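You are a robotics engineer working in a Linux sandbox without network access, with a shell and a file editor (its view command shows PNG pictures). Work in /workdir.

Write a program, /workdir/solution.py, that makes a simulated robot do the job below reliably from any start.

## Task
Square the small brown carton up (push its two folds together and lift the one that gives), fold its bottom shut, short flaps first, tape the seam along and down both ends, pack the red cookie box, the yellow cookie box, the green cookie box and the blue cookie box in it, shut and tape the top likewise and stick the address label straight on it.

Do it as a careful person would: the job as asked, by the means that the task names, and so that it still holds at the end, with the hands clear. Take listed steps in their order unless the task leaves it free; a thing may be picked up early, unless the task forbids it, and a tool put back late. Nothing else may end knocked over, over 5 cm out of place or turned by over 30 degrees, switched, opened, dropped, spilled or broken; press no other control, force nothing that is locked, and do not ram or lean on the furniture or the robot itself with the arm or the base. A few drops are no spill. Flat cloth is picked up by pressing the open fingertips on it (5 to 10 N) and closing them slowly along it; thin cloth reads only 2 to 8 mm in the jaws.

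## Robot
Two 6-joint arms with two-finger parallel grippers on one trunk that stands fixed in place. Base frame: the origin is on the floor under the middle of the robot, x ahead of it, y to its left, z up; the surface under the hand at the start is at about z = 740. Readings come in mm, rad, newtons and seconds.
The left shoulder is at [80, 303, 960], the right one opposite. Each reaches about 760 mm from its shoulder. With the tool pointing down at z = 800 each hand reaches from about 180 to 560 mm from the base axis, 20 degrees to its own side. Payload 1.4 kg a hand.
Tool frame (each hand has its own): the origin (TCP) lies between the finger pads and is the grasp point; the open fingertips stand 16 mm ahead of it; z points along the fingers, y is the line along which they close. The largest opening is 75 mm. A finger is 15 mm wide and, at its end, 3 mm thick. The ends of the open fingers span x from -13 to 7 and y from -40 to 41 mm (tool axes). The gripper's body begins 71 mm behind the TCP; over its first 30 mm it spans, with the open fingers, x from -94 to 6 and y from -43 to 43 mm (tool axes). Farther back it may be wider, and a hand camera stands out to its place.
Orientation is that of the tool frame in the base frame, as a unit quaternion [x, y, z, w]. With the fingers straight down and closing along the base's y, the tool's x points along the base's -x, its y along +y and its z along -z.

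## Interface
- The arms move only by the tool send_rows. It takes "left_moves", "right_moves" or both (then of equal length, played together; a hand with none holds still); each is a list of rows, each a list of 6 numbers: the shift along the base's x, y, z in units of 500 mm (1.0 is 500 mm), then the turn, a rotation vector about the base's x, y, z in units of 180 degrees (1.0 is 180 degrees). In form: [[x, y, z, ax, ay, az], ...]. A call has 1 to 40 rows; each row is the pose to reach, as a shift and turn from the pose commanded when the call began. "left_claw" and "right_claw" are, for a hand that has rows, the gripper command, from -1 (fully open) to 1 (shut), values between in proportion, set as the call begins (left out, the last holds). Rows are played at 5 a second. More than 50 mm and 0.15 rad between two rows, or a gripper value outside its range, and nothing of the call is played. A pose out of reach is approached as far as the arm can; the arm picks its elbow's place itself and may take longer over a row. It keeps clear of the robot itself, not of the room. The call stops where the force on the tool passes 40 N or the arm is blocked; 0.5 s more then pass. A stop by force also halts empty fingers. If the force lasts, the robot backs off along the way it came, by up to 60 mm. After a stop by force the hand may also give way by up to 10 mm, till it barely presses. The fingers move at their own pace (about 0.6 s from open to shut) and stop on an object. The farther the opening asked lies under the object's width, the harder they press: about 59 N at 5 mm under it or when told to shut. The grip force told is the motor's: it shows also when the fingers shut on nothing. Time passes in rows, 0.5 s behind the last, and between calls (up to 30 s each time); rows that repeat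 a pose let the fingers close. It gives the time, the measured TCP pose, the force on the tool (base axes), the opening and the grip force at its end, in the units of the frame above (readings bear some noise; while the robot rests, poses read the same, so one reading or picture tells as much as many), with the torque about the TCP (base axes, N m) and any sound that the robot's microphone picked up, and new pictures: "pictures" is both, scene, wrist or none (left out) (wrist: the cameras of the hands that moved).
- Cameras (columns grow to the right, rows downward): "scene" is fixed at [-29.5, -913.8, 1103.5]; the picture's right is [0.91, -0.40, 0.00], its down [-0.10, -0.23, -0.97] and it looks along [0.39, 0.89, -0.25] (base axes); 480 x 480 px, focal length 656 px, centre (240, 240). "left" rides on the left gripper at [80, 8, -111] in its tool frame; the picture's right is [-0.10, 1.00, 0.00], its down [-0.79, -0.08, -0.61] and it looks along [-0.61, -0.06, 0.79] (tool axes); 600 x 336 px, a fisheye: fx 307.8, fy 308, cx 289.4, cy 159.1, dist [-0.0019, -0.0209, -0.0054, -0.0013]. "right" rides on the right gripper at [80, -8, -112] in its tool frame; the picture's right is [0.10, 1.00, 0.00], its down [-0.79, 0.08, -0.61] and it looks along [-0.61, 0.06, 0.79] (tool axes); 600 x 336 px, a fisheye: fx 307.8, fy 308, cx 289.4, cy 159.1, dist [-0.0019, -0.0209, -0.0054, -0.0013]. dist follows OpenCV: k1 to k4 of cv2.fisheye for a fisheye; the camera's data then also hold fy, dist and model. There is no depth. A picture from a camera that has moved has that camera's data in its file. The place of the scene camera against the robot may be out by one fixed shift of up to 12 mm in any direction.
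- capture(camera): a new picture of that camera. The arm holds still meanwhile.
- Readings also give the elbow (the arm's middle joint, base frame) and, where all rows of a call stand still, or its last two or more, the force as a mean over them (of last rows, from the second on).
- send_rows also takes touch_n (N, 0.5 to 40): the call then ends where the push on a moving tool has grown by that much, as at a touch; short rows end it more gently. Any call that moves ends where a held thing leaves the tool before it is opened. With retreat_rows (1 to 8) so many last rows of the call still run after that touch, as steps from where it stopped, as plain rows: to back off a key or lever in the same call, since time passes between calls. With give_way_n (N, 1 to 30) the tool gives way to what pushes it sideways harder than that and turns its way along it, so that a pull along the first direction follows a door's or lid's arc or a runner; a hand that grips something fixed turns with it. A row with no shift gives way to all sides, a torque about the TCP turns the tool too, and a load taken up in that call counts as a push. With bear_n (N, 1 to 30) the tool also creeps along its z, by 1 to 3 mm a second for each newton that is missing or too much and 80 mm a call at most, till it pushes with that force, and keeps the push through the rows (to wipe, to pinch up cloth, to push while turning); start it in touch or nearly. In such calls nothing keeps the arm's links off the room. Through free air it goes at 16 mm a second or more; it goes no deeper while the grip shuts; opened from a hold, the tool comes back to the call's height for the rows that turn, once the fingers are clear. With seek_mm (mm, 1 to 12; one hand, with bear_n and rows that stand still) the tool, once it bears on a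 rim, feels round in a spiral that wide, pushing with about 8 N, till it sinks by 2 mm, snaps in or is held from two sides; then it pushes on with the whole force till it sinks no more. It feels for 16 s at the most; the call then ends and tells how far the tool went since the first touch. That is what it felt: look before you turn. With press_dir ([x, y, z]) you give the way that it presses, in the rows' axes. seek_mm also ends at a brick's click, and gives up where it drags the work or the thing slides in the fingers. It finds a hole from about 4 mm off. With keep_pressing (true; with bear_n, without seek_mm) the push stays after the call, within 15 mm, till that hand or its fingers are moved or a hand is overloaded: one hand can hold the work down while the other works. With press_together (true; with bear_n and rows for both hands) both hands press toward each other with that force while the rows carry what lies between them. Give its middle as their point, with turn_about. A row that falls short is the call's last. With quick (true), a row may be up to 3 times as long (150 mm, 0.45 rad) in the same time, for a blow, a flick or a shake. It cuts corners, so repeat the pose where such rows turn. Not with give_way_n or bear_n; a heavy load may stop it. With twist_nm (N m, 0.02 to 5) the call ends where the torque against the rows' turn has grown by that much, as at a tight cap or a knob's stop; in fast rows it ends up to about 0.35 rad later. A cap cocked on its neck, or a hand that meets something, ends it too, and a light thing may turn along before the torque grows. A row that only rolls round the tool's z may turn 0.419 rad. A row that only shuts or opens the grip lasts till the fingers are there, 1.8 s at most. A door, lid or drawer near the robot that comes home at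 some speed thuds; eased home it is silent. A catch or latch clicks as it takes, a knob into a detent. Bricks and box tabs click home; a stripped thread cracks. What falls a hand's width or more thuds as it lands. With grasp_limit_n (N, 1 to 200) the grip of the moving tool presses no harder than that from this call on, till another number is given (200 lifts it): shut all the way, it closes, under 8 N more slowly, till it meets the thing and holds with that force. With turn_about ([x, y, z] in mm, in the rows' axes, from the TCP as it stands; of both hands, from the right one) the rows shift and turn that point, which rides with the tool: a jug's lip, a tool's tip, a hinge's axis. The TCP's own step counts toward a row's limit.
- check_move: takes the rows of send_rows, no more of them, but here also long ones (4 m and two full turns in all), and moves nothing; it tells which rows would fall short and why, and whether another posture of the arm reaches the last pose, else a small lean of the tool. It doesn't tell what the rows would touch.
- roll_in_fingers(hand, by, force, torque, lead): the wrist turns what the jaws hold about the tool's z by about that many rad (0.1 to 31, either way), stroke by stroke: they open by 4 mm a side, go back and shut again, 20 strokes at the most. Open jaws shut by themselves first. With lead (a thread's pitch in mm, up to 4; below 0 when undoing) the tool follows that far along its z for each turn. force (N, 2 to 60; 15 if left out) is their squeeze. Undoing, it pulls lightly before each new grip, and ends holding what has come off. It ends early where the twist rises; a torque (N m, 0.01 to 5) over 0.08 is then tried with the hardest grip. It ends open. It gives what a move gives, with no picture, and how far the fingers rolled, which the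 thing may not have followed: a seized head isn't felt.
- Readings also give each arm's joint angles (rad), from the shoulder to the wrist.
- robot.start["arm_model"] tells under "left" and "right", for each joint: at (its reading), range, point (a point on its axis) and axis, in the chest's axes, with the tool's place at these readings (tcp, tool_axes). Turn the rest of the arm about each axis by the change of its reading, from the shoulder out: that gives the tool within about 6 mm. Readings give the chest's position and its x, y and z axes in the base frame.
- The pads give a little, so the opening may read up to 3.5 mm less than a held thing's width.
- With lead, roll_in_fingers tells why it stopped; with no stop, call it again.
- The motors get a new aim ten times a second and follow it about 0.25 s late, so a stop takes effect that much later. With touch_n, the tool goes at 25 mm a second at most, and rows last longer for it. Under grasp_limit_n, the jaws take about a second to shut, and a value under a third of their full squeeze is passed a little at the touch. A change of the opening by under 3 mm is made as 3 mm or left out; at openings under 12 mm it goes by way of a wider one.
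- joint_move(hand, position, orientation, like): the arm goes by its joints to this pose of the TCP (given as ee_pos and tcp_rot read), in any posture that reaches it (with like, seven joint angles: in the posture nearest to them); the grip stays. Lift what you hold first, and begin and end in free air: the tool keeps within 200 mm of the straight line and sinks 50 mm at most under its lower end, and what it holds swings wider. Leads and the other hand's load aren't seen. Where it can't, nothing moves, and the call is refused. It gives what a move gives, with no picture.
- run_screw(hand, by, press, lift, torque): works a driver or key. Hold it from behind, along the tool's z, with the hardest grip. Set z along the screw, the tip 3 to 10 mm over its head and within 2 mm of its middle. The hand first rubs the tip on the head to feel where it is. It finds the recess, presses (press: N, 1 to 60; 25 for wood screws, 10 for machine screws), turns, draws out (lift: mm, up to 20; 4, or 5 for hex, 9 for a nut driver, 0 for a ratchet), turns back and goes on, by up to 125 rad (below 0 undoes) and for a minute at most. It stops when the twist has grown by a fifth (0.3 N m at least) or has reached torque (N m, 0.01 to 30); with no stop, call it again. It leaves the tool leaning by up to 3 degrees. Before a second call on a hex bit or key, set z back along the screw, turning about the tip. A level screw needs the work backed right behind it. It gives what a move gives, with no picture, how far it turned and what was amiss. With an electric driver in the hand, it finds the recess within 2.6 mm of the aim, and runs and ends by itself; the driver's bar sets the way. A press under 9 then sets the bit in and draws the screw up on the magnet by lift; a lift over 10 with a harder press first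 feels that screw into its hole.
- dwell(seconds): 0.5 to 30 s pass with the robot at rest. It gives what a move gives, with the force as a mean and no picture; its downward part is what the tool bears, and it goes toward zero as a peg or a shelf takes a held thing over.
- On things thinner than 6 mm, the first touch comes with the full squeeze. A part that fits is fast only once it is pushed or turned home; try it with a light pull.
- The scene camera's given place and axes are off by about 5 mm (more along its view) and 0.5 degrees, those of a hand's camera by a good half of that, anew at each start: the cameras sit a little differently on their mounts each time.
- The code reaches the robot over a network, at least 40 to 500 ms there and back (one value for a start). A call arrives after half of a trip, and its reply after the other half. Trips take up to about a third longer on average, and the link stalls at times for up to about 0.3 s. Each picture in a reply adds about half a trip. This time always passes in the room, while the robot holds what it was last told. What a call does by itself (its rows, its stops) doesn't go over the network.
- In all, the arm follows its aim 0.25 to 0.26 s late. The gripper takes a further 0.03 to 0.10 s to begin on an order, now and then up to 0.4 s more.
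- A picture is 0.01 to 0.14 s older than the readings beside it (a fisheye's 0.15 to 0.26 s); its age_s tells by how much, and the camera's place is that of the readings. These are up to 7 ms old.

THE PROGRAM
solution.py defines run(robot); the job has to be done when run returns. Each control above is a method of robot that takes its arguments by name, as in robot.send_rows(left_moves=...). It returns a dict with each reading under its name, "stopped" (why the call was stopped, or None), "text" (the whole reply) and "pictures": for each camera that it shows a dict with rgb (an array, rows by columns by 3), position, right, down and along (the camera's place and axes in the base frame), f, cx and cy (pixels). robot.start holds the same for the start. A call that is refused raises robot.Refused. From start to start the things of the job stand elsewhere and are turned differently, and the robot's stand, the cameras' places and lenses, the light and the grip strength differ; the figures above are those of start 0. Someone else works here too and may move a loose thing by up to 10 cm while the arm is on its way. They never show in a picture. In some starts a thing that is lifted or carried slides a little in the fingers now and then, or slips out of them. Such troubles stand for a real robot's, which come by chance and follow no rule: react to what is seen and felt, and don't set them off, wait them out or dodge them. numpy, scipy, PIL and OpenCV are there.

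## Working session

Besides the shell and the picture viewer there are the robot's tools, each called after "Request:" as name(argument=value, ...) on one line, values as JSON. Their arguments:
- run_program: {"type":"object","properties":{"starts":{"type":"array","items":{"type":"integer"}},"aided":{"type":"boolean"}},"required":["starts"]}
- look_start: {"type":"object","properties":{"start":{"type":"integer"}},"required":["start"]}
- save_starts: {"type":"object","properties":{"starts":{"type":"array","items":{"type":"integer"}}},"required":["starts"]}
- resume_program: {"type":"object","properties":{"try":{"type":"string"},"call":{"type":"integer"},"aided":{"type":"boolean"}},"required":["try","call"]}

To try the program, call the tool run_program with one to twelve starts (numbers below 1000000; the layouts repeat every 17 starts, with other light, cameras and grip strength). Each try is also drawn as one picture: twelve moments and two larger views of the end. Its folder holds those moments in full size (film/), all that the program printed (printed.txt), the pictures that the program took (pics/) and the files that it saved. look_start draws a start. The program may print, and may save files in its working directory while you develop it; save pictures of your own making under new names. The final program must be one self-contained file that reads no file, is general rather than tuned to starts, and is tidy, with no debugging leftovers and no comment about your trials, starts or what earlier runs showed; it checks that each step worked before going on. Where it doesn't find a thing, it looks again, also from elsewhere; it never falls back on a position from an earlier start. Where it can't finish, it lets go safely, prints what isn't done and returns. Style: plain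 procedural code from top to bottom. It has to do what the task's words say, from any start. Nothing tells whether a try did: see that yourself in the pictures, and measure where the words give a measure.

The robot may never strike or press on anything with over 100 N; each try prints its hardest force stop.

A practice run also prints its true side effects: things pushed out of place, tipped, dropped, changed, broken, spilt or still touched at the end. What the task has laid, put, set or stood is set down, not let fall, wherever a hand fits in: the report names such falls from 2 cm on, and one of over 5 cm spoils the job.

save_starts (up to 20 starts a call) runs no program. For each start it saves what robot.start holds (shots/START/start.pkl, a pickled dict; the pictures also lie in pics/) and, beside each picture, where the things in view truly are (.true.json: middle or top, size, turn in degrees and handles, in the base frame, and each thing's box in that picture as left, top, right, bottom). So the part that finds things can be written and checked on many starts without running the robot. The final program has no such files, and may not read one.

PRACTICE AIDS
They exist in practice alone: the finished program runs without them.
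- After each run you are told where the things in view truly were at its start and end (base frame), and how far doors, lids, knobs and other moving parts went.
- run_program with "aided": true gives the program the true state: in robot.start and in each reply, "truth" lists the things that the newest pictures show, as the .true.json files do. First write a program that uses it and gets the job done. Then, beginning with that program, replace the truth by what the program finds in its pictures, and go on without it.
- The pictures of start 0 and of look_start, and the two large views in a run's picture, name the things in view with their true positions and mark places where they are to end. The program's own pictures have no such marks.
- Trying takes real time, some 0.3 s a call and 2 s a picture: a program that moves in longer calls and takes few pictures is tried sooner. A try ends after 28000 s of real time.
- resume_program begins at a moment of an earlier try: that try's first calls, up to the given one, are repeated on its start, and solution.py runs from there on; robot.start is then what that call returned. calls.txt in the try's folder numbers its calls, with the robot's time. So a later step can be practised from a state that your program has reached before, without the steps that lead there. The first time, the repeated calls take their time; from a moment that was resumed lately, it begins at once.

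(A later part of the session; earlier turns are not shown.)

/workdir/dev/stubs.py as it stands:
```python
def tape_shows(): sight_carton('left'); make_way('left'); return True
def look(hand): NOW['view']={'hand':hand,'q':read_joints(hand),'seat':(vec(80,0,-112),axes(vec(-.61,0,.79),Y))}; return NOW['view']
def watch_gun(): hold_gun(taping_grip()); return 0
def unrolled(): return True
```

```bash
cd /workdir; cat m/i_tape.py m/z_run.py
```

```text
# ---------------------------------------------------------------- taping

def on_gun(place, grip):
    """Pose of the hand that has this grip on the lying gun."""
    return spot(place, *grip[0][:2], 29), rz(place[2]) @ grip[1]


def taping_grip():
    return vec(-40, -18, 0), ori(180, 12 if CARTON['rim'] > 150 else 4)


def grip_fits(place, grip, spare):
    pose = on_gun(place, grip)
    return fits('right', (pose, above(pose, 55)), 60, ('gun',), spare, spare)


def lying_gun(place):
    return carried((spot(place, up=29), rz(place[2])), GUN_BALLS)


def gun_room(place, zone=()):
    """Distance of the lying gun from all other things, from the boxes of a zone and from the table's edge."""
    balls = lying_gun(place)
    found = [(box_distance(balls[:, :3], box) - balls[:, 3]).min() for box in around('gun') + list(zone)]
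    return min(found + [on_table(vec(*spot(place, u, n)[:2], 0)) + 20 for u, n in ((-20, 0), (120, -40))])


def gun_places(near, zone=()):
    """Free places at which the right hand can grip the gun for taping, those near a place first."""
    places = np.random.default_rng(0).uniform((200, -620, -180), (600, -100, 180), (5000, 3))
    off = np.abs(wrap(places[:, 2] - yaw_of((places[:, :2] - shoulder('right')[:2]).T)))
    places = places[(off > 60) & (off < 135)]
    for place in places[np.argsort(length(places[:, :2] - near[:2]) + np.abs(wrap(places[:, 2] - near[2])))]:
        if gun_room(place, zone) > 18 and grip_fits(place, taping_grip(), 9):
            yield place


def gun_drag(start, goal):
    """Poses in which the right hand drags the gun by its handle from start to goal; None if it cannot."""
    step = vec(*(goal - start)[:2], wrap(goal[2] - start[2]))
    way = [start + step * s for s in np.linspace(0, 1, 10)]
    if min(gun_room(place) for place in way[1:-1]) > min(12, gun_room(start) - 2, gun_room(goal) - 2):
        for pitch in (10, 0, 20, -10, 30, -20, 40):
            poses = [on_gun(place, (vec(pitch * .8 - 82, -18, 0), ori(0, pitch))) for place in way]
            if fits('right', poses + [above(poses[0], 55), above(poses[-1], 55)], 60, ('gun',), 6):
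                return poses
    return None


def grasp_gun(seat):
    """Shut the right hand on the gun's handle; False if the gun has moved or was missed."""
    before = PLACE['gun']
    travel('right', above(on_gun(before, seat), 55), jaw=60, hold=1)
    if not confirm('gun', [look('right')], before) or length((PLACE['gun'] - before)[:2]) > 20:
        return False
    pose = on_gun(PLACE['gun'], seat)
    go('right', above(pose, 35), pose, step=12, hold=1)
    if 17 < grip('right', 0) < 27:
        return True
    leave_gun()
    return False


def leave_gun():
    grip('right', 60)
    drop_load('right')
    go('right', above(aim('right'), 55))


@contextmanager
def gun_may_slip():
    """Open the hand and look for the gun if it slips out."""
    try:
        yield
    except Slipped:
        log('gun lost', truth('gun'))  #D
        PLACE['gun'] = vec(*where('right')[0][:2], 0)
        SOLID.pop('gun', None)
        grip('right', 60)
        drop_load('right')
        sight('gun', hands=['right'])


def drag_gun(plans):
    """Drag the gun by the first of these (poses, goal); where there is none, draw it nearer by its hub."""
    place, plan = PLACE['gun'], next((plan for plan in plans if plan[0]), None)
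    if plan is None:
        return draw('gun', draw_plans('gun', spot(place, 14, -3, 56), ['right'], gun_room,
                                      lambda place: -length(place[:2] - (380, -300))), 8, 4)
    poses, goal = plan
    with gun_may_slip():
        if grasp_gun(((poses[0][0] - spot(place, up=29)) @ rz(place[2]), rz(-place[2]) @ poses[0][1])):
            go('right', *[pushing('right', above(pose, 2), (pose[0], 2 * Z)) for pose in poses], step=15, turn=5, hold=2)
            put('gun', goal)
            leave_gun()
            log('dragged gun', goal, truth('gun'))  #D


def watch_gun():
    """See by its red hub how far the gun has slid and tipped in the fingers, and note that in the grip."""
    def misses(x):
        G = R @ turn.T @ ry(x[2])
        start, ways = (eye(view)[0] - p) @ G + at - (35 + x[0], 8 + x[1], 26), rays(view, edge[edge[:, 1] > 2]) @ G
        return np.r_[3 * (length(start - ways * start[2] / ways[:, 2:]) - 36.5), x / 10]

    drop_load('right')
    view, (p, R), (at, turn) = look('right'), where('right'), taping_grip()
    blobs = cv2.findContours((colour_share(view, 'red') > .5).astype(np.uint8), cv2.RETR_EXTERNAL, cv2.CHAIN_APPROX_NONE)[0]
    if max(map(cv2.contourArea, blobs), default=0) < 4000:
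        raise Slipped('the tape gun slipped from the hand')
    edge = cv2.convexHull(max(blobs, key=cv2.contourArea))[:, 0]
    seat = least_squares(misses, np.zeros(3), loss='cauchy')
    GUN['seats'] += [seat.x] * int(np.median(np.abs(seat.fun)) < 1)
    slid = GUN['seats'][-1] - GUN['seats'][0] if GUN['seats'] else np.zeros(3)
    log('seat', seat.x, np.median(np.abs(seat.fun)), slid)  #D
    far = length(slid * (1, 0, 2))
    hold_gun((at - X * slid[0], ry(-slid[2]) @ turn) if far > 3 else (at, turn))
    return far


def raise_gun():
    """Lift the gripped gun upright to the right end wall; if it has slid far by then, lay it down again."""
    GUN.update(taken=PLACE['gun'], seats=[], lead=np.zeros(3), skew=0)
    watch_gun()
    del SOLID['gun']
    go('right', gun_pose(spot(PLACE['gun'], *ROLLER[:2], 85), rz(PLACE['gun'][2])), step=12, hold=1)
    gunstate('lifted')  #D
    travel('right', taping_goals([(-160, -54, 78, 0, 0)])[0]['right'])
    if watch_gun() > 7:
        put_gun_down(GUN['taken'])


def take_gun():
    """Take the gun up with the taping grip, first turning it on the table so that the wrist can."""
    for _ in range(10):
        place = sight('gun', hands=['right'])
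        if not grip_fits(place, taping_grip(), 3):
            drag_gun((gun_drag(place, goal), goal) for goal in gun_places(place))
        elif grasp_gun(taping_grip()):
            with gun_may_slip():
                raise_gun()
        if ARM['right']['holds']:
            return
    raise RuntimeError('the tape gun could not be taken')


def put_gun_down(place):
    hold_gun(GUN['grip'])
    roller = spot(place, *ROLLER[:2], 29)
    with gun_may_slip():
        travel('right', gun_pose(roller + 56 * Z, rz(place[2])), hold=1)
        go('right', gun_pose(roller + 4 * Z, rz(place[2])), on_gun(place, GUN['grip']), step=8, hold=2)
        put('gun', place)
        leave_gun()
    log('gun down', place, truth('gun'))  #D


def park_gun():
    """Lay the gun down clear of where the carton is turned over, ready to be taken again."""
    drop_load('right')
    poses = [squeezing(TURNING_PLACE, *point)['right'] for point in ((105, 105, 140), (70, -75, 105), (88, -75, 124))]
    hand = np.concatenate([body('right', joints('right', pose), 0)[2] for pose in poses])
    goal = max(gun_places(GUN['taken'], [block((410, 0, 0), (0, 0, 0), (230, 270, 200))]), default=GUN['taken'],
               key=lambda place: min(ball_gap(hand, lying_gun(place)), 15) + min(gun_room(place), 40) / 4)
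    put_gun_down(goal)
    if length((PLACE['gun'] - goal)[:2]) > 30:
        take_gun()
        put_gun_down(goal)


def drags_home(place):
    goals = [GUN['home'] + (x, 0, yaw) for yaw in (0, -8, 8) for x in (0, 18, -18)]
    return ((gun_drag(place, goal), goal) for goal in goals)


def lay_gun_down():
    drop_load('right')
    put_gun_down(next((place for place in gun_places(GUN['home']) if any(poses for poses, _ in drags_home(place))), GUN['taken']))


def return_gun():
    """Drag the gun back to where it was found."""
    for _ in range(7):
        place = sight('gun')
        if length((place - GUN['home'])[:2]) < 32 and abs(wrap(place[2] - GUN['home'][2])) < 18:
            return make_way('right')
        drag_gun(drags_home(place))
    raise RuntimeError('the tape gun could not be put back')


def taping_goals(path, holder=None):
    """Goals for points (along, height, lift, push, press) of the roller's way to the left, measured from the seam's middle.

    holder is the pose and the force with which the left hand keeps the carton still.
    """
    place = PLACE['carton']
    way = -heading(place[2])
    goals = []
    for along, height, lift, push, press in path:
        roller = spot(place, *vec(-along, 0, CARTON['rim'] + 3 + height) + GUN['lead'])
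        goals.append({'right': gun_pose(roller, gun_axes(place[2] + 180 + GUN['skew'], lift), push * way - press * Z)})
        if holder:
            goals[-1]['left'] = leaning('left', *holder, -.7 * push * way)
    return goals


def roll(*path, holder=None, step=5, hold=1):
    """Roll along a path and lead the gun by what it lags where it is free; gives how far along and how high it is."""
    move(*taping_goals(path, holder), step=step, hold=hold)
    watch_gun()
    along, height, _, push, press = path[-1]
    place, (p, R) = PLACE['carton'], where('right')
    felt = (p + R @ ((ROLLER - GUN['grip'][0]) @ GUN['grip'][1]) - spot(place, up=CARTON['rim'] + 3)) @ rz(place[2])
    GUN['lead'] = np.clip(GUN['lead'] + .55 * (vec(-along, 0, height) - felt) * (push == 0, 1, press == 0), -15, 15)
    gunstate(path[-1])  #D
    return -felt[0], felt[2]


def unrolled():
    """Whether tape has been heard to unroll, and not to tear."""
    sounds = heard()
    return 'rip' in sounds and 'snap' not in sounds


def start_tape(lid):
    """Stick the tape's end to the right end wall and roll it up and on to the seam; False if it did not take or tore."""
    depth = -60 if CARTON['rim'] > 150 else -54
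    for along in (-145, -130, -119):
        roll((along, depth, 78, 0, 0))
    heard()
    for push in (1.5, 3, 4.5, 5.5, 6.5):
        roll((-114.5, depth, 78, push, 0), holder=lid, hold=int(push) + 1)
        if push > 4 and 'rip' in heard():
            break
    roll((-114.5, depth + 8, 76, min(push, 5), 0), holder=lid, step=3)
    heard()
    for height, lift in ((-33, 70), (-15, 63)):
        roll((-114.5, height, lift, min(push, 5), 0), holder=lid, step=4)
    if not unrolled():
        return False
    if not any(roll((-114.5, 0, 60, 1.5, 0), (-111, height, 58, 1, 0), (-90, height, 56, 0, 0), holder=lid)[0] > -101
               for height in (9, 14, 19)):
        raise RuntimeError('the tape gun did not get over the edge')
    move(*taping_goals([(-90, 11.5, 56, 0, press) for press in (2, 4, 6, 7.5)]), hold=2)
    if roll((-52, 11.5, 56, 0, 7.5))[1] < -9:
        raise RuntimeError('the roller does not rest on the seam')
    return unrolled()


def sent_balls(hand, pose):
    """Balls of an arm where the robot's own guard takes it to be at this pose."""
    return np.concatenate(body(hand, joints(hand, pose) + pose[2] - ARM[hand]['offset'])) - np.r_[ARM[hand]['base'], 0]


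def crossing_plans(path):
    """Skews of the gun and holds on the seam behind it, those that leave most room between the crossed arms first."""
    holds = np.random.default_rng(0).uniform((10, -45, -25, 20, -15), (70, 10, 5, 38, 0), (200, 5))
    holds = [tip(spot(PLACE['carton'], along, across, CARTON['rim'] + 4), ori(*angles)) for along, across, *angles in holds]
    holders = [(pose, 9) for pose in holds if min(slack('left', pose), slack('left', above(pose, 30))) > 3]
    plans = []
    for GUN['skew'] in range(-6, 11, 2):
        poses = [goal['right'] for goal in taping_goals(path)]
        if min(slack('right', (pose[0] + 7 * Y, pose[1])) for pose in poses) < 2:
            continue
        right = np.array([sent_balls('right', pose) for pose in poses])
        right[:, 5:10, 3] += 20
        for holder in holders:
            gap = ball_gap(sent_balls('left', leaning('left', *holder)), right).min()
            plans.append((min(gap, 20 + gap / 5) - 1.5 * abs(GUN['skew']), GUN['skew'], holder))
    GUN['skew'] = 0
    log('plans', [(round(p[0]), p[1]) for p in sorted(plans, key=lambda plan: -plan[0])[:30:6]])  #D
    return [plan[1:] for plan in sorted(plans, key=lambda plan: -plan[0])[:30:3]]


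def end_tape():
    """Roll over the left edge and down that wall, with the left hand on the tape behind the gun, and cut.

    Gives False if the tape tore on the way.
    """
    down = [(114.5, -16, 30, -4, 0), (114.5, -35, 29, -4, 0)]
    cuts = [(114.5, -54, lift, -4, 0) for lift in (28, 40, 46, 51, 56)]
    away = [(114.5, -54, 46, 0, 0), (130, -54, 42, 0, 0)]
    roll((99, 11.5, 42, 0, 1.5), (110, 8, 43, 0, .5), (118, -3, 42, 0, 0), (118, -16, 39, 0, 0))
    for GUN['skew'], holder in crossing_plans(down + cuts + away):
        roll((118, -16, 30, 0, 0))
        if route('left', joints('left', aim('left')), joints('left', above(holder[0], 30)), opening('left'), 12):
            travel('left', above(holder[0], 30))
            if allowed(*taping_goals(down + cuts + away, holder)):
                break
    else:
        raise RuntimeError('the left hand cannot steady the carton behind the gun')
    go('left', leaning('left', *holder), step=10, pace=12, hold=1)
    for point in down:
        roll(point, holder=holder, hold=2)
    whole = unrolled()
    for point in cuts:
        if 'snap' not in NOW['sounds']:
            roll(point, holder=holder, hold=3)
    roll(*away, holder=holder)
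    go('left', holder[0], above(holder[0], 40))
    make_way('left', 12)
    if 'snap' not in heard():
        raise RuntimeError('the tape was not cut')
    GUN['skew'] = 0
    roll((135, 45, 55, 0, 0), (-130, 55, 60, 0, 0), step=25, hold=0)
    return whole


def tape_shows():
    """The tape is much more colourful than the card beside it."""
    place, view = sight_carton('left'), NOW['view']
    lines = [pixels(view, np.array([spot(place, u, s * n, CARTON['rim'] + 3) for u in range(-85, 86, 10) for s in (1, -1)]))
             for n in (10, 50)]
    seam, card = (np.average(sample(view['saturation'], at), weights=sample(view['open'], at) + 1e-9) for at in lines)
    log('tape', seam, card)  #D
    make_way('left')
    return seam > 1.25 * card


def roll_tape(lid):
    """Roll one strip up the right end wall, along the seam and down the left one; False if it is not whole."""
    if not start_tape((lid, 14)):
        roll((-135, 55, 62, 0, 0), step=20)
        return False
    go('left', lid, *[(lid[0] - heading(PLACE['carton'][2]) * back + Z * up, lid[1]) for back, up in ((20, 30), (180, 60))])
    make_way('left', 12)
    for along, lift in ((-10, 50), (40, 45), (88, 40)):
        roll((along, 11.5, lift, 0, 7.5), step=8)
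    return end_tape() & tape_shows()


def tape_seam():
    """Tape the flaps that the left hand keeps down, if need be anew."""
    for _ in range(4):
        lid = lid_pose(PLACE['carton'], -66, 14, 0, 56, 39)
        if length(aim('left')[0] - lid[0]) > 40:
            travel('left', above(lid[:2], 35), jaw=56)
            go('left', lid, step=10, hold=1)
        if not ARM['right']['holds']:
            take_gun()
        with gun_may_slip():
            if roll_tape(aim('left')):
                return
    raise RuntimeError('the tape does not lie along the seam')


STEPS = [('finding the things', survey), ('laying the carton straight', lay_flat_straight),
         ('squaring the carton up', square_up), ('standing it bottom up', stand_on_its_top),
         ('folding its bottom shut', fold_shut), ('taking the tape gun', take_gun), ('taping the bottom', tape_seam),
         ('laying the tape gun aside', park_gun), ('turning the carton over', turn_over), ('packing the cookie boxes', pack),
         ('folding the top shut', fold_shut), ('taking the tape gun again', take_gun), ('taping the top', tape_seam),
         ('laying the tape gun down', lay_gun_down), ('sticking the label on', stick_label), ('putting the tape gun back', return_gun)]


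def let_go(hand):
    """Set down what a hand carries, open it and draw it back."""
    if hand == 'right' and 'taken' in GUN and 'gun' not in SOLID and ARM[hand]['holds']:
        put_gun_down(GUN['taken'])
    elif len(ARM[hand]['load']):
        with suppress(RuntimeError):
            shift(hand, Z * (TABLE + 38 - aim(hand)[0][2]), touch_n=8)
    grip(hand, min(opening(hand) + 15, 75))
    drop_load(hand)
    go(hand, above(behind(aim(hand), 45), 25))


def run(robot):
    begin(robot)
    for number, (_, step) in enumerate(STEPS):
        try:
            step()
        except (RuntimeError, robot.Refused) as trouble:
            print(f'Stopped because {trouble}. Not done: ' + ', '.join(name for name, _ in STEPS[number:]) + '.')
            for hand in HANDS:
                with suppress(RuntimeError, robot.Refused):
                    let_go(hand)
            return
    print('The carton is packed, taped and labelled.')
```

```bash
cd /workdir; cat tools/mk.py; cat dev/sim.py; cat m/f_cookie.py
```

```text
# mk.py [try=090_start0 step=3] [stop=5] [probe=file] | final
import sys,glob,pickle,zlib,base64
o=dict(a.split('=') for a in sys.argv[1:] if '=' in a)
src=''.join(open(f).read() for f in sorted(glob.glob('/workdir/m/*.py')))
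if 'final' in sys.argv:
    src=''.join(l for l in src.splitlines(True) if not l.rstrip().endswith('#D')).rstrip()+'\n'
else:
    res='None'
    if 'try' in o:
        b=pickle.load(open(f"/workdir/runs/{o['try']}/state.pkl",'rb'))[0]; b=b[int(o['step'])] if 'step' in o else zlib.decompress(b[-1-int(o['call'])])
        res=repr(base64.b64encode(zlib.compress(b)).decode()); print('resume',o['try'],'call',pickle.loads(b)['n'])
    src+=open('/workdir/dev/dev.py').read().replace('RESUME_DATA',res).replace('OPTIONS',repr({k:int(v) for k,v in o.items() if k in ('stop','first')}))
    if 'probe' in o: src+=open('/workdir/dev/'+o['probe']+'.py').read()
compile(src,'solution.py','exec'); open('/workdir/solution.py','w').write(src)
# kinematic dry run: python3 dev/sim.py LAYOUTS SEEDS [first step] ; reports planning failures and brushes with foreign things
import os; os.environ['OMP_NUM_THREADS']=os.environ['OPENBLAS_NUM_THREADS']='1'
exec(open('/workdir/dev/off.py').read())
sys.path.insert(0,'/workdir/tools'); from lay import layout
K={0:((336,10,260),(644,86,0),(442,-260,20)),1:((410,12,269),(756,-2,5),0),3:((329,1,274),(672,10,5),(358,-278,15)),4:((440,-45,259),(812,-130,5),0),5:((408,51,296),(752,158,5),0),
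6:((435,70,273),(696,162,10),0),7:((276,22,265),(672,-30,5),0),8:((391,99,96),(800,-38,5),0),9:((276,77,291),(704,126,0),0),10:((264,9,274),(628,-14,10),0),13:((299,-49,267),(636,-74,0),0),
16:((455,9,265),(840,-70,0),(485,-319,7)),11:(0,(750,0,0),0),12:((440,30,270),(790,0,5),0),14:(0,(680,0,5),(380,-250,10)),15:((420,0,178),(780,0,5),0),2:((230,250,315),(567,513,45),0)}
if os.path.exists('/workdir/dev/K.py'): exec(open('/workdir/dev/K.py').read())
OUT=[]; dice=None
def world(s,seed):
    global dice
    dice=np.random.default_rng(s*1000+seed); setup(); T=layout(s); f,l,g=K[s]
    def t(k,d=0): return (*T[k]['centre'][:2],T[k]['yaw']+d)
    P=dict(flat=f or (*spot(t('small brown carton'),75)[:2],t('small brown carton')[2]),leaflet=l,gun=g or t('red tape gun'),label=t('address label',90),**{c:t(c+' cookie box') for c in COOKIES})
    base=dice.normal(0,15,2)*(seed>0)
    for k,p in P.items(): put(k,vec(*p)+(*base,0))
    for k in P if seed else ():
        p=PLACE[k]
        def gap():
            pts=mark_points(SOLID[k],edge_marks(SOLID[k]))[0]; return min(box_distance(pts,b).min() for b in around(k) if b is not SOLID['trunk'][0])
        g0=gap()
        for _ in range(30):
            put(k,p+dice.normal(0,1,3)*((25,25,60) if k in COOKIES else (10,30,2) if k=='leaflet' else (15,15,5)))
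            if gap()>=min(12,g0) and g0>0: break
        else: put(k,p)
    SOLID['wall']=[block((0,0,0),(0,800*s,500),(3000,400,1000)) for s in (1,-1)]
    mark_table()
    for h in HANDS:
        offs(h,np.radians(dice.normal(0,1,6)*(.3,.3,.4,2.8,1.6,2))*(seed>0))
        ARM[h].update(aim=home(h)+(0,),sent=home(h)+(0,))
def offs(h,o):
    q=solve(h,vec(350,300*SIDE[h],850),DOWN); ARM[h].update(offset=o,base=frames(h,q)[-1][0]-frames(h,q+o)[-1][0])
def stack(): return [f.name for f in traceback.extract_stack() if '/m/' in f.filename]
OWN=dict(draw=COOKIES+('gun',),take_cookie=COOKIES,rearrange=COOKIES,draw_cookie=COOKIES,grasp_gun=('gun',),drag_gun=('gun',),leave_gun=('gun',),take_gun=('gun',),put_gun_down=('gun',),peel_label=('label',))
class Sim:
    def check_move(self,**a): DEV['track']={}; return dict(stopped=None,text='')
    def send_rows(self,**a):
        st=stack(); r={k:v for k,v in NOW.items() if k.startswith(('left_','right_','t'))}; r.update(stopped=None,text='',heard='rip snap'); r.pop('truth',0)
        for h in HANDS:
            if h+'_moves' in a:
                p,R,_=ARM[h]['sent']; row=np.array(a[h+'_moves'][-1]); p=p+row[:3]*500; R=rotation(row[3:]*np.pi)@R
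                r[h+'_ee_pos']=p; r[h+'_tcp_rot']=Rotation.from_matrix(R).as_quat()
                if h in DEV['track']: r[h+'_joint angles']=np.insert(joints(h,DEV['track'][h][-1]),2,0)
            if h+'_claw' in a: r[h+'_opening']=max((1-a[h+'_claw'])*37.5,54 if 'take_cookie' in st else 22 if 'grasp_gun' in st else 2)
        for h,L in DEV['track'].items():
            q=np.array([joints(h,p) for p in L]); w=r[h+'_opening']; names=list(SOLID)+['arm']; free='travel' in st
            own=() if free else ('flat','carton','table')+sum((OWN.get(f,()) for f in st),())
            g={k:round(float(clearance(h,q,w,[x for x in names if x!=k]).min())) for k in SOLID if k not in own}
            g={k:v for k,v in g.items() if v<THR}; m=np.degrees(np.minimum(q-LOW,HIGH-q).min(0))
            if len(g)>4: g={'self':min(g.values())}
            if m.min()<0: g['J%d'%(m.argmin()+1)]=round(m.min())
            if g: OUT.append('%s%s %s %s'%([f for f in st if f not in('go','move','ask','travel','shift','grip')][-1],'*'*free,h[0],','.join('%s=%d'%x for x in g.items())))
        DEV['track']={}
        return r
THR=int(os.environ.get('THR',2)); VERB=os.environ.get('V')
def watch(h,pose): DEV['track'].setdefault(h,[]).append(pose)
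def log(*a):
    if VERB and a[0] not in('   r','!','?') or a[0] in('NO WAY','REACH'): OUT.append(' '.join(map(fmt,a)))
def look(hand): return {'hand':hand,'q':read_joints(hand),'seat':(vec(80,0,-112),axes(vec(-.61,0,.79),Y))}
def confirm(name,views,place,*a): put(name,place[:3]+dice.normal(0,1,3)*(2,2,.7)); return True
def find(name,views,*a): return confirm(name,views,PLACE[name])
def fit(views,colour,shape,start,*a): return vec(*start),1
def locate(views,pattern,centre,*a): return vec(*centre[:2],0),1
def share_of(*a,**k): return 1
_fold=fold_shut
def fold_shut():
    _fold(); set_carton(PLACE['carton']+(-6,0,-3.5)+dice.normal(0,1,3)*(4,3,2))
STEPS=[(n,fold_shut if f is _fold else f) for n,f in STEPS]
if os.path.exists('/workdir/dev/stubs.py'): exec(open('/workdir/dev/stubs.py').read())
def one(a):
    OUT.clear(); world(*a); ROBOT['link']=Sim(); DEV.update(dry=True,track={},n=0); t=time.time()
    for h in HANDS: NOW[h+'_joint angles']=np.insert(joints(h,aim(h)),2,0)
    try:
        for k,(_,f) in list(enumerate(STEPS))[1:int(os.environ.get('STOP',99))]: f()
        res='ok'
    except RuntimeError as e: res='FAIL %d %s %s'%(k,e,[f.name for f in traceback.extract_tb(e.__traceback__)][2:4])
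    return '%d.%d %s n%d %.0fs | %s'%(*a,res,DEV['n'],time.time()-t,('\n   ' if VERB else '; ').join(dict.fromkeys(OUT)))
if __name__=='__main__':
    import multiprocessing as mp
    with mp.Pool(2) as p:
        for r in p.imap(one,[(s,k) for s in eval(sys.argv[1]) for k in eval(sys.argv[2])]): print(r if VERB else r[:330],flush=True)
# ---------------------------------------------------------------- moving cookie boxes about

PACK_PITCH = -8


def cookie_pose(place, turn, pitch, roll=0):
    return tip(spot(place, up=22 + abs(roll) / 7), ori(place[2] + turn, pitch, roll))


def cookie_grips(hand, name, place, pitches=(PACK_PITCH, 5, 18, 30, 40, 46, 51), rolls=(0, 8, -8), spare=4):
    """The (turn, pitch, roll) with which a hand can take a cookie box at this place, plain ones first."""
    for style in [(turn, pitch, roll) for roll in rolls for pitch in pitches for turn in (0, 180)]:
        pose = cookie_pose(place, *style)
        if fits(hand, (pose, above(pose, 50)), 75, (name, 'arm'), spare + 1, spare):
            yield style


def take_cookie(hand, name, style, goal):
    """Grasp a cookie box and carry it to a pose; False if it has moved, did not come along or slipped out."""
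    travel(hand, above(cookie_pose(PLACE[name], *style), 45), jaw=75, hold=1)
    if confirm(name, [look(hand)], PLACE[name]):
        pose = cookie_pose(PLACE[name], *style)
        if not fits(hand, [pose, above(pose, 50)], 75, (name, 'arm'), 0, 0):
            return False
        go(hand, above(pose, 30), pose, step=15, hold=1)
        del SOLID[name]
        with suppress(Slipped):
            if 46 < grip(hand, 0, 15) < 58:
                go(hand, above(pose, 50), step=20)
                log('took', name, style, opening(hand), truth(name))  #D
                ARM[hand]['load'] = np.array([(*(vec(u, n, -2) @ ori(0, style[1]) + 16 * Z), 22) for u in (-26, 0, 26) for n in (-11, 11)])
                travel(hand, goal)
                if opening(hand) > 46:
                    return True
        grip(hand, 75)
        drop_load(hand)
        shift(hand, Z * max(0, TABLE + 100 - aim(hand)[0][2]))
        PLACE[name] = vec(*aim(hand)[0][:2], 0)
    sight(name)
    return False


def drop_load(hand):
    ARM[hand]['load'] = np.zeros((0, 4))


def free_places(name):
    """Places on the table with room for a cookie box, those near the left hand first."""
    places = np.random.default_rng(0).uniform((200, -250, 0), (720, 535, 180), (4000, 3))
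    centres = np.c_[places[:, :2], np.full(len(places), TABLE + 10)]
    places = places[np.min([box_distance(centres, box) for box in around(name)], 0) > 66]
    return sorted((place for place in places if on_table(place) > 20), key=lambda place: length(place[:2] - (410, 430)))


def carry_plans(name, wishes):
    """Ways to carry a cookie box, as (hand, grip, new place, pose there), for each (hand, test of a place) in turn."""
    for hand, wanted in wishes:
        styles = list(cookie_grips(hand, name, PLACE[name]))
        for place in filter(wanted, free_places(name) if styles else []):
            for style in styles[:4]:
                for end in cookie_grips(hand, name, place, style[1:2], (0,), 7):
                    yield hand, style, place, cookie_pose(place, *end)


def cookie_room(name, place):
    rim = np.array([spot(place, u, n, 8) for u in (-42, -14, 14, 42) for n in (-27, 0, 27)])
    return min(box_distance(rim, box).min() for box in around(name))


def draw_plans(name, top, hands, room, merit):
    """Ways to draw a thing over the table with shut fingers on the point top, as (hand, first pose, step).

    room and merit judge a place; the best places come first.
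    """
    place = PLACE[name]
    steps = [step for far in (35, 55, 80, 110) for step in heading(np.arange(0, 360, 20)) * far if on_table(place + step) > 0
             and min(room(place + step * s) for s in (.25, .5, .75, 1)) > min(8, room(place) - 1)]
    for step in sorted(steps, key=lambda step: merit(place + step) + 2 * min(room(place + step), 30), reverse=True):
        for slant, off in ((0, 0), (20, 0), (32, 0), (-15, 0), (39, 0), (39, -15), (-15, 15), (-30, 15)):
            for hand, side in ((hand, side) for hand in hands for side in (1, -1)):
                out = yaw_of(top - shoulder(hand))
                pose = tip(top + heading(out) * off, ori(out + 90 * side, 0, -slant * side))
                if fits(hand, [(pose[0] + by + Z * up, pose[1]) for by in (0, step) for up in (0, 45)], 0, (name, 'arm')):
                    yield hand, pose, step


def draw(name, plans, press, pull):
    """Draw a thing that no hand can grasp to a better place."""
    plan = next(plans, None)
    if plan is None:
        raise RuntimeError(f'the {name} is out of reach')
    hand, pose, step = plan
    log('draw', name, PLACE[name], hand, step, np.degrees(joints(hand, pose)))  #D
    if name in COOKIES:
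        free_hand(hand)
    travel(hand, above(pose, 35), jaw=0, hold=1)
    way = [leaning(hand, (pose[0] + step * s + 4 * Z, pose[1]), press, unit(step) * pull * (s > 0)) for s in np.linspace(0, 1, 5)]
    go(hand, way[0], pace=8, hold=1)
    go(hand, *way, step=8, hold=2)
    go(hand, (pose[0] + step + 45 * Z, pose[1]))
    put(name, PLACE[name] + step)
    log('drawn', truth(name))  #D


def draw_cookie(name):
    def merit(place):
        return 200 * any(any(cookie_grips(hand, name, place, spare=8)) for hand in HANDS) - length(place[:2] - (410, 300))

    draw(name, draw_plans(name, spot(PLACE[name], up=38), HANDS, lambda place: cookie_room(name, place), merit), 4, 1)
    sight(name)


def free_hand(hand):
    if ARM[hand]['holds']:
        leave_flap(hand)
    make_way(OTHER[hand])


def packing_grips(name, place, spare):
    return cookie_grips('left', name, place, (PACK_PITCH,), spare=spare)


def packable(name, place, spare):
    return any(packing_grips(name, place, spare))


def rearrange(name, good):
    """Carry a cookie box, if need be from one hand to the other, until good(place, margin) holds."""
    def handy(place):
        return any(cookie_grips('left', name, place, rolls=(0,), spare=8))

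    for _ in range(9):
        if good(PLACE[name], 0):
            return
        wishes = [('left', lambda place: good(place, 12) and packable(name, place, 7)), ('left', lambda place: good(place, 12))]
        plan = next(carry_plans(name, wishes + [(hand, handy) for hand in HANDS if not handy(PLACE[name])]), None)
        if plan is None:
            draw_cookie(name)
            continue
        hand, style, place, pose = plan
        log('carry', name, PLACE[name], hand, style, place)  #D
        free_hand(hand)
        if take_cookie(hand, name, style, above(pose, 45)):
            with suppress(Slipped):
                go(hand, above(pose, 1), step=12, hold=1)
            grip(hand, 75)
            drop_load(hand)
            put(name, place)
            go(hand, above(pose, 45), hold=1)
            if not confirm(name, [look(hand)], place):
                sight(name)
    raise RuntimeError(f'the {name} cookie box could not be moved to a good place')


def make_room(zone):
    """Move the cookie boxes out of these boxes, to where the left hand gets at them."""
    def good(place, margin):
        return (min(box_distance(spot(place, u), box) for box in zone for u in (-18, 18)) > 27 + margin
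                and place[1] > 180 + 8 * margin and any(cookie_grips('left', name, place)))

    for name in sorted(COOKIES, key=lambda name: -PLACE[name][1]):
        rearrange(name, good)
```

```bash
cd /workdir; python3 tools/mk.py final && python3 -c "import ast;ast.parse(open('solution.py').read())" && wc solution.py && python3 -m pyflakes solution.py 2>&1 | head; nproc; python3 tools/mk.py; ls -la solution.py
```

```text
 1960 11920 87656 solution.py
python3.13: No module named pyflakes
2
-rw-r--r-- 1 agent agent 96989 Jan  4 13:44 solution.py
```

```bash
cd /workdir; (V=1 python3 dev/sim.py "[0,13]" "[3]"; V=1 python3 dev/sim.py "[6]" "[4]"; V=1 python3 dev/sim.py "[9]" "[5,6]";  V=1 python3 dev/sim.py "[4]" "[5]") > /tmp/simv.txt 2>&1; grep -E "FAIL|gun|draw|carry" /tmp/simv.txt | cut -c1-150
```

```text
0.3 FAIL 15 the tape gun could not be put back [] n409 30s | carry green [516. 246.9 -68.6] left (0, -8, 0) [356.2 447. 161.6]
   draw gun [455.6 -301. 21.6] right [-80. 0. 0.] [6.6 37.6 93.5 47.3 90.7 -81.7]
   drawn None
   dragged gun [314.6 -309.6 59.5] None
   gun down [293.7 -282.1 -75.5] None
   carry red [336.2 311.3 -44.3] left (0, 18, 0) [410.9 432.3 78.9]
   carry blue [589.7 393.5 161.5] left (180, 18, 0) [410.9 432.3 78.9]
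   gun down [295.8 -279.8 -76.2] None
   draw gun [296. -281.4 -76.6] right [26.8 22.5 0. ] [12. 5.6 140. 32.8 90.7 -77.2]
   draw gun [321.2 -259.6 -76. ] right [-17.5 -30.3 0. ] [15.7 10.8 133.9 33.8 90.7 -78.1]
   draw gun [302.9 -290.2 -75.4] right [17.5 30.3 0. ] [9.5 7. 138.4 33. 90.7 -77.5]
   draw gun [321.7 -256.5 -76.9] right [-6.1 -34.5 0. ] [16.4 10.9 133.8 33.8 90.7 -78.1]
   draw gun [317.3 -291.9 -76.8] right [6.1 34.5 0. ] [8.6 9.7 135.2 33.5 90.7 -78.1]
   draw gun [325.1 -255.3 -76. ] right [-17.5 -30.3 0. ] [16.4 11.6 132.9 34. 90.7 -78.2]
   draw gun [307.9 -282.4 -76.2] right [17.5 30.3 0. ] [11.2 7.9 137.3 33.2 90.7 -77.7]
13.3 FAIL 15 the tape gun could not be put back [] n403 23s | carry yellow [243.4 249.4 -178.1] left (180, -8, 0) [410.9 432.3 78.9]
   carry blue [437.4 180.6 81. ] left (0, -8, 0) [507.8 422.1 124.5]
   draw gun [291.4 -316.1 13.4] right [75.2 27.4 0. ] [6. 12.2 133.5 37.4 90.4 -79. ]
   drawn None
   dragged gun [504.4 -304.6 -65.7] None
   gun down [267.1 -283.7 -86.1] None
   gun down [262. -282.6 -85.6] None
   draw gun [262.5 -282.3 -85.3] right [42.1 35.4 0. ] [12.4 3.4 144. 35.7 90.4 -77.3]
   draw gun [299.2 -246.5 -85.6] right [17.5 -30.3 0. ] [18.7 10.9 135.1 37.1 90.4 -79.4]
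   draw gun [316.5 -278.7 -85.8] right [-6.1 34.5 0. ] [10.8 13.6 131.6 37.9 90.4 -79.5]
   draw gun [310.9 -245.6 -85.6] right [6.1 -34.5 0. ] [18.1 13.1 132.3 37.7 90.4 -79.8]
   draw gun [319.2 -281. -86.4] right [-6.1 34.5 0. ] [10.2 14.1 130.9 38.1 90.4 -79.6]
   draw gun [311.3 -249.6 -86.4] right [-26.8 -22.5 0. ] [17.2 13. 132.4 37.7 90.4 -79.7]
   draw gun [286.4 -272.7 -85.2] right [17.5 30.3 0. ] [13.5 8.1 138.6 36.4 90.4 -78.5]
6.4 FAIL 15 the tape gun could not be put back [] n405 25s | carry yellow [345.6 385. 143.7] left (0, -8, 0) [419.8 438.9 15.6]
   carry blue [516.9 353.6 -154.7] left (180, 5, 0) [315. 400.3 133.8]
   dragged gun [352.3 -281.2 67.4] None
   gun down [336.8 -253.1 -59.2] None
   turn_over r label=-10,gun=-2
   turn_over r label=-11,gun=-3
   carry green [315.6 519. -101.4] left (180, 30, 0) [410.9 432.3 78.9]
   gun down [357.4 -222.4 -45.8] None
   draw gun [361.3 -225.3 -45.2] right [9.6 -54.2 0. ] [20.1 18.7 122.9 34.9 89.8 -80.6]
   drawn None
   draw gun [372. -277.7 -45.1] right [-35. 0. 0.] [9.9 19.5 121.8 35.2 89.8 -81.2]
   draw gun [335.3 -278.5 -45.7] right [35. 0. 0.] [11.1 12.8 131. 32.7 89.8 -80.1]
   draw gun [374.9 -277.6 -46.9] right [-35. 0. 0.] [9.8 19.9 121.1 35.4 89.8 -81.3]
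   draw gun [340.2 -278.5 -47.5] right [32.9 12. 0. ] [10.8 13.6 129.9 32.9 89.8 -80.3]
   draw gun [372.4 -267.3 -47.1] right [-32.9 -12. 0. ] [11.8 19.5 121.7 35.2 89.8 -81.2]
   draw gun [339. -277.9 -47.4] right [32.9 12. 0. ] [11. 13.4 130.1 32.9 89.8 -80.2]
9.5 FAIL 1 the green is out of reach ['make_room', 'rearrange'] n0 1s | 
9.6 FAIL 15 the tape gun could not be put back [] n404 21s | draw green [211.9 361. 62.3] left [110. 0. 0.] [-9.1 12.8 140.9 42.7 87.7 -77.7]
   drawn None
   carry blue [444.8 354.4 -67.2] left (0, -8, 0) [435.9 393. 42.2]
   carry red [440.7 150.4 -126.9] left (0, -8, 0) [446.6 508.1 123.2]
   dragged gun [352.3 -281.2 67.4] None
   gun down [321. -369.1 71.1] None
   gun down [357.4 -222.4 -45.8] None
   draw gun [357.7 -222.9 -46.9] right [13.9 -78.8 0. ] [20.3 21.3 119.9 38.8 90.9 -80.6]
   draw gun [374.6 -302.2 -46.7] right [-17.5 30.3 0. ] [5.5 22.9 117.5 39.5 90.9 -80.8]
   draw gun [356.2 -273.8 -48. ] right [6.1 -34.5 0. ] [11.2 19.7 122.3 38. 90.9 -80.3]
   draw gun [365.5 -309.8 -47.8] right [-6.1 34.5 0. ] [4.3 21.3 119.9 38.8 90.9 -80.6]
   draw gun [357.2 -274.1 -47.6] right [6.1 -34.5 0. ] [11.1 19.9 122. 38.1 90.9 -80.3]
   draw gun [364.6 -312.3 -47.7] right [-6.1 34.5 0. ] [3.8 21.2 120.1 38.7 90.9 -80.5]
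   draw gun [358.3 -278.1 -47.3] right [-6.1 -34.5 0. ] [10.3 20. 121.8 38.2 90.9 -80.4]
4.5 FAIL 1 the green is out of reach ['make_room', 'rearrange'] n9 1s | carry yellow [510.3 217.9 63. ] left (0, -8, 0) [340.4 439.9 15.6]
```

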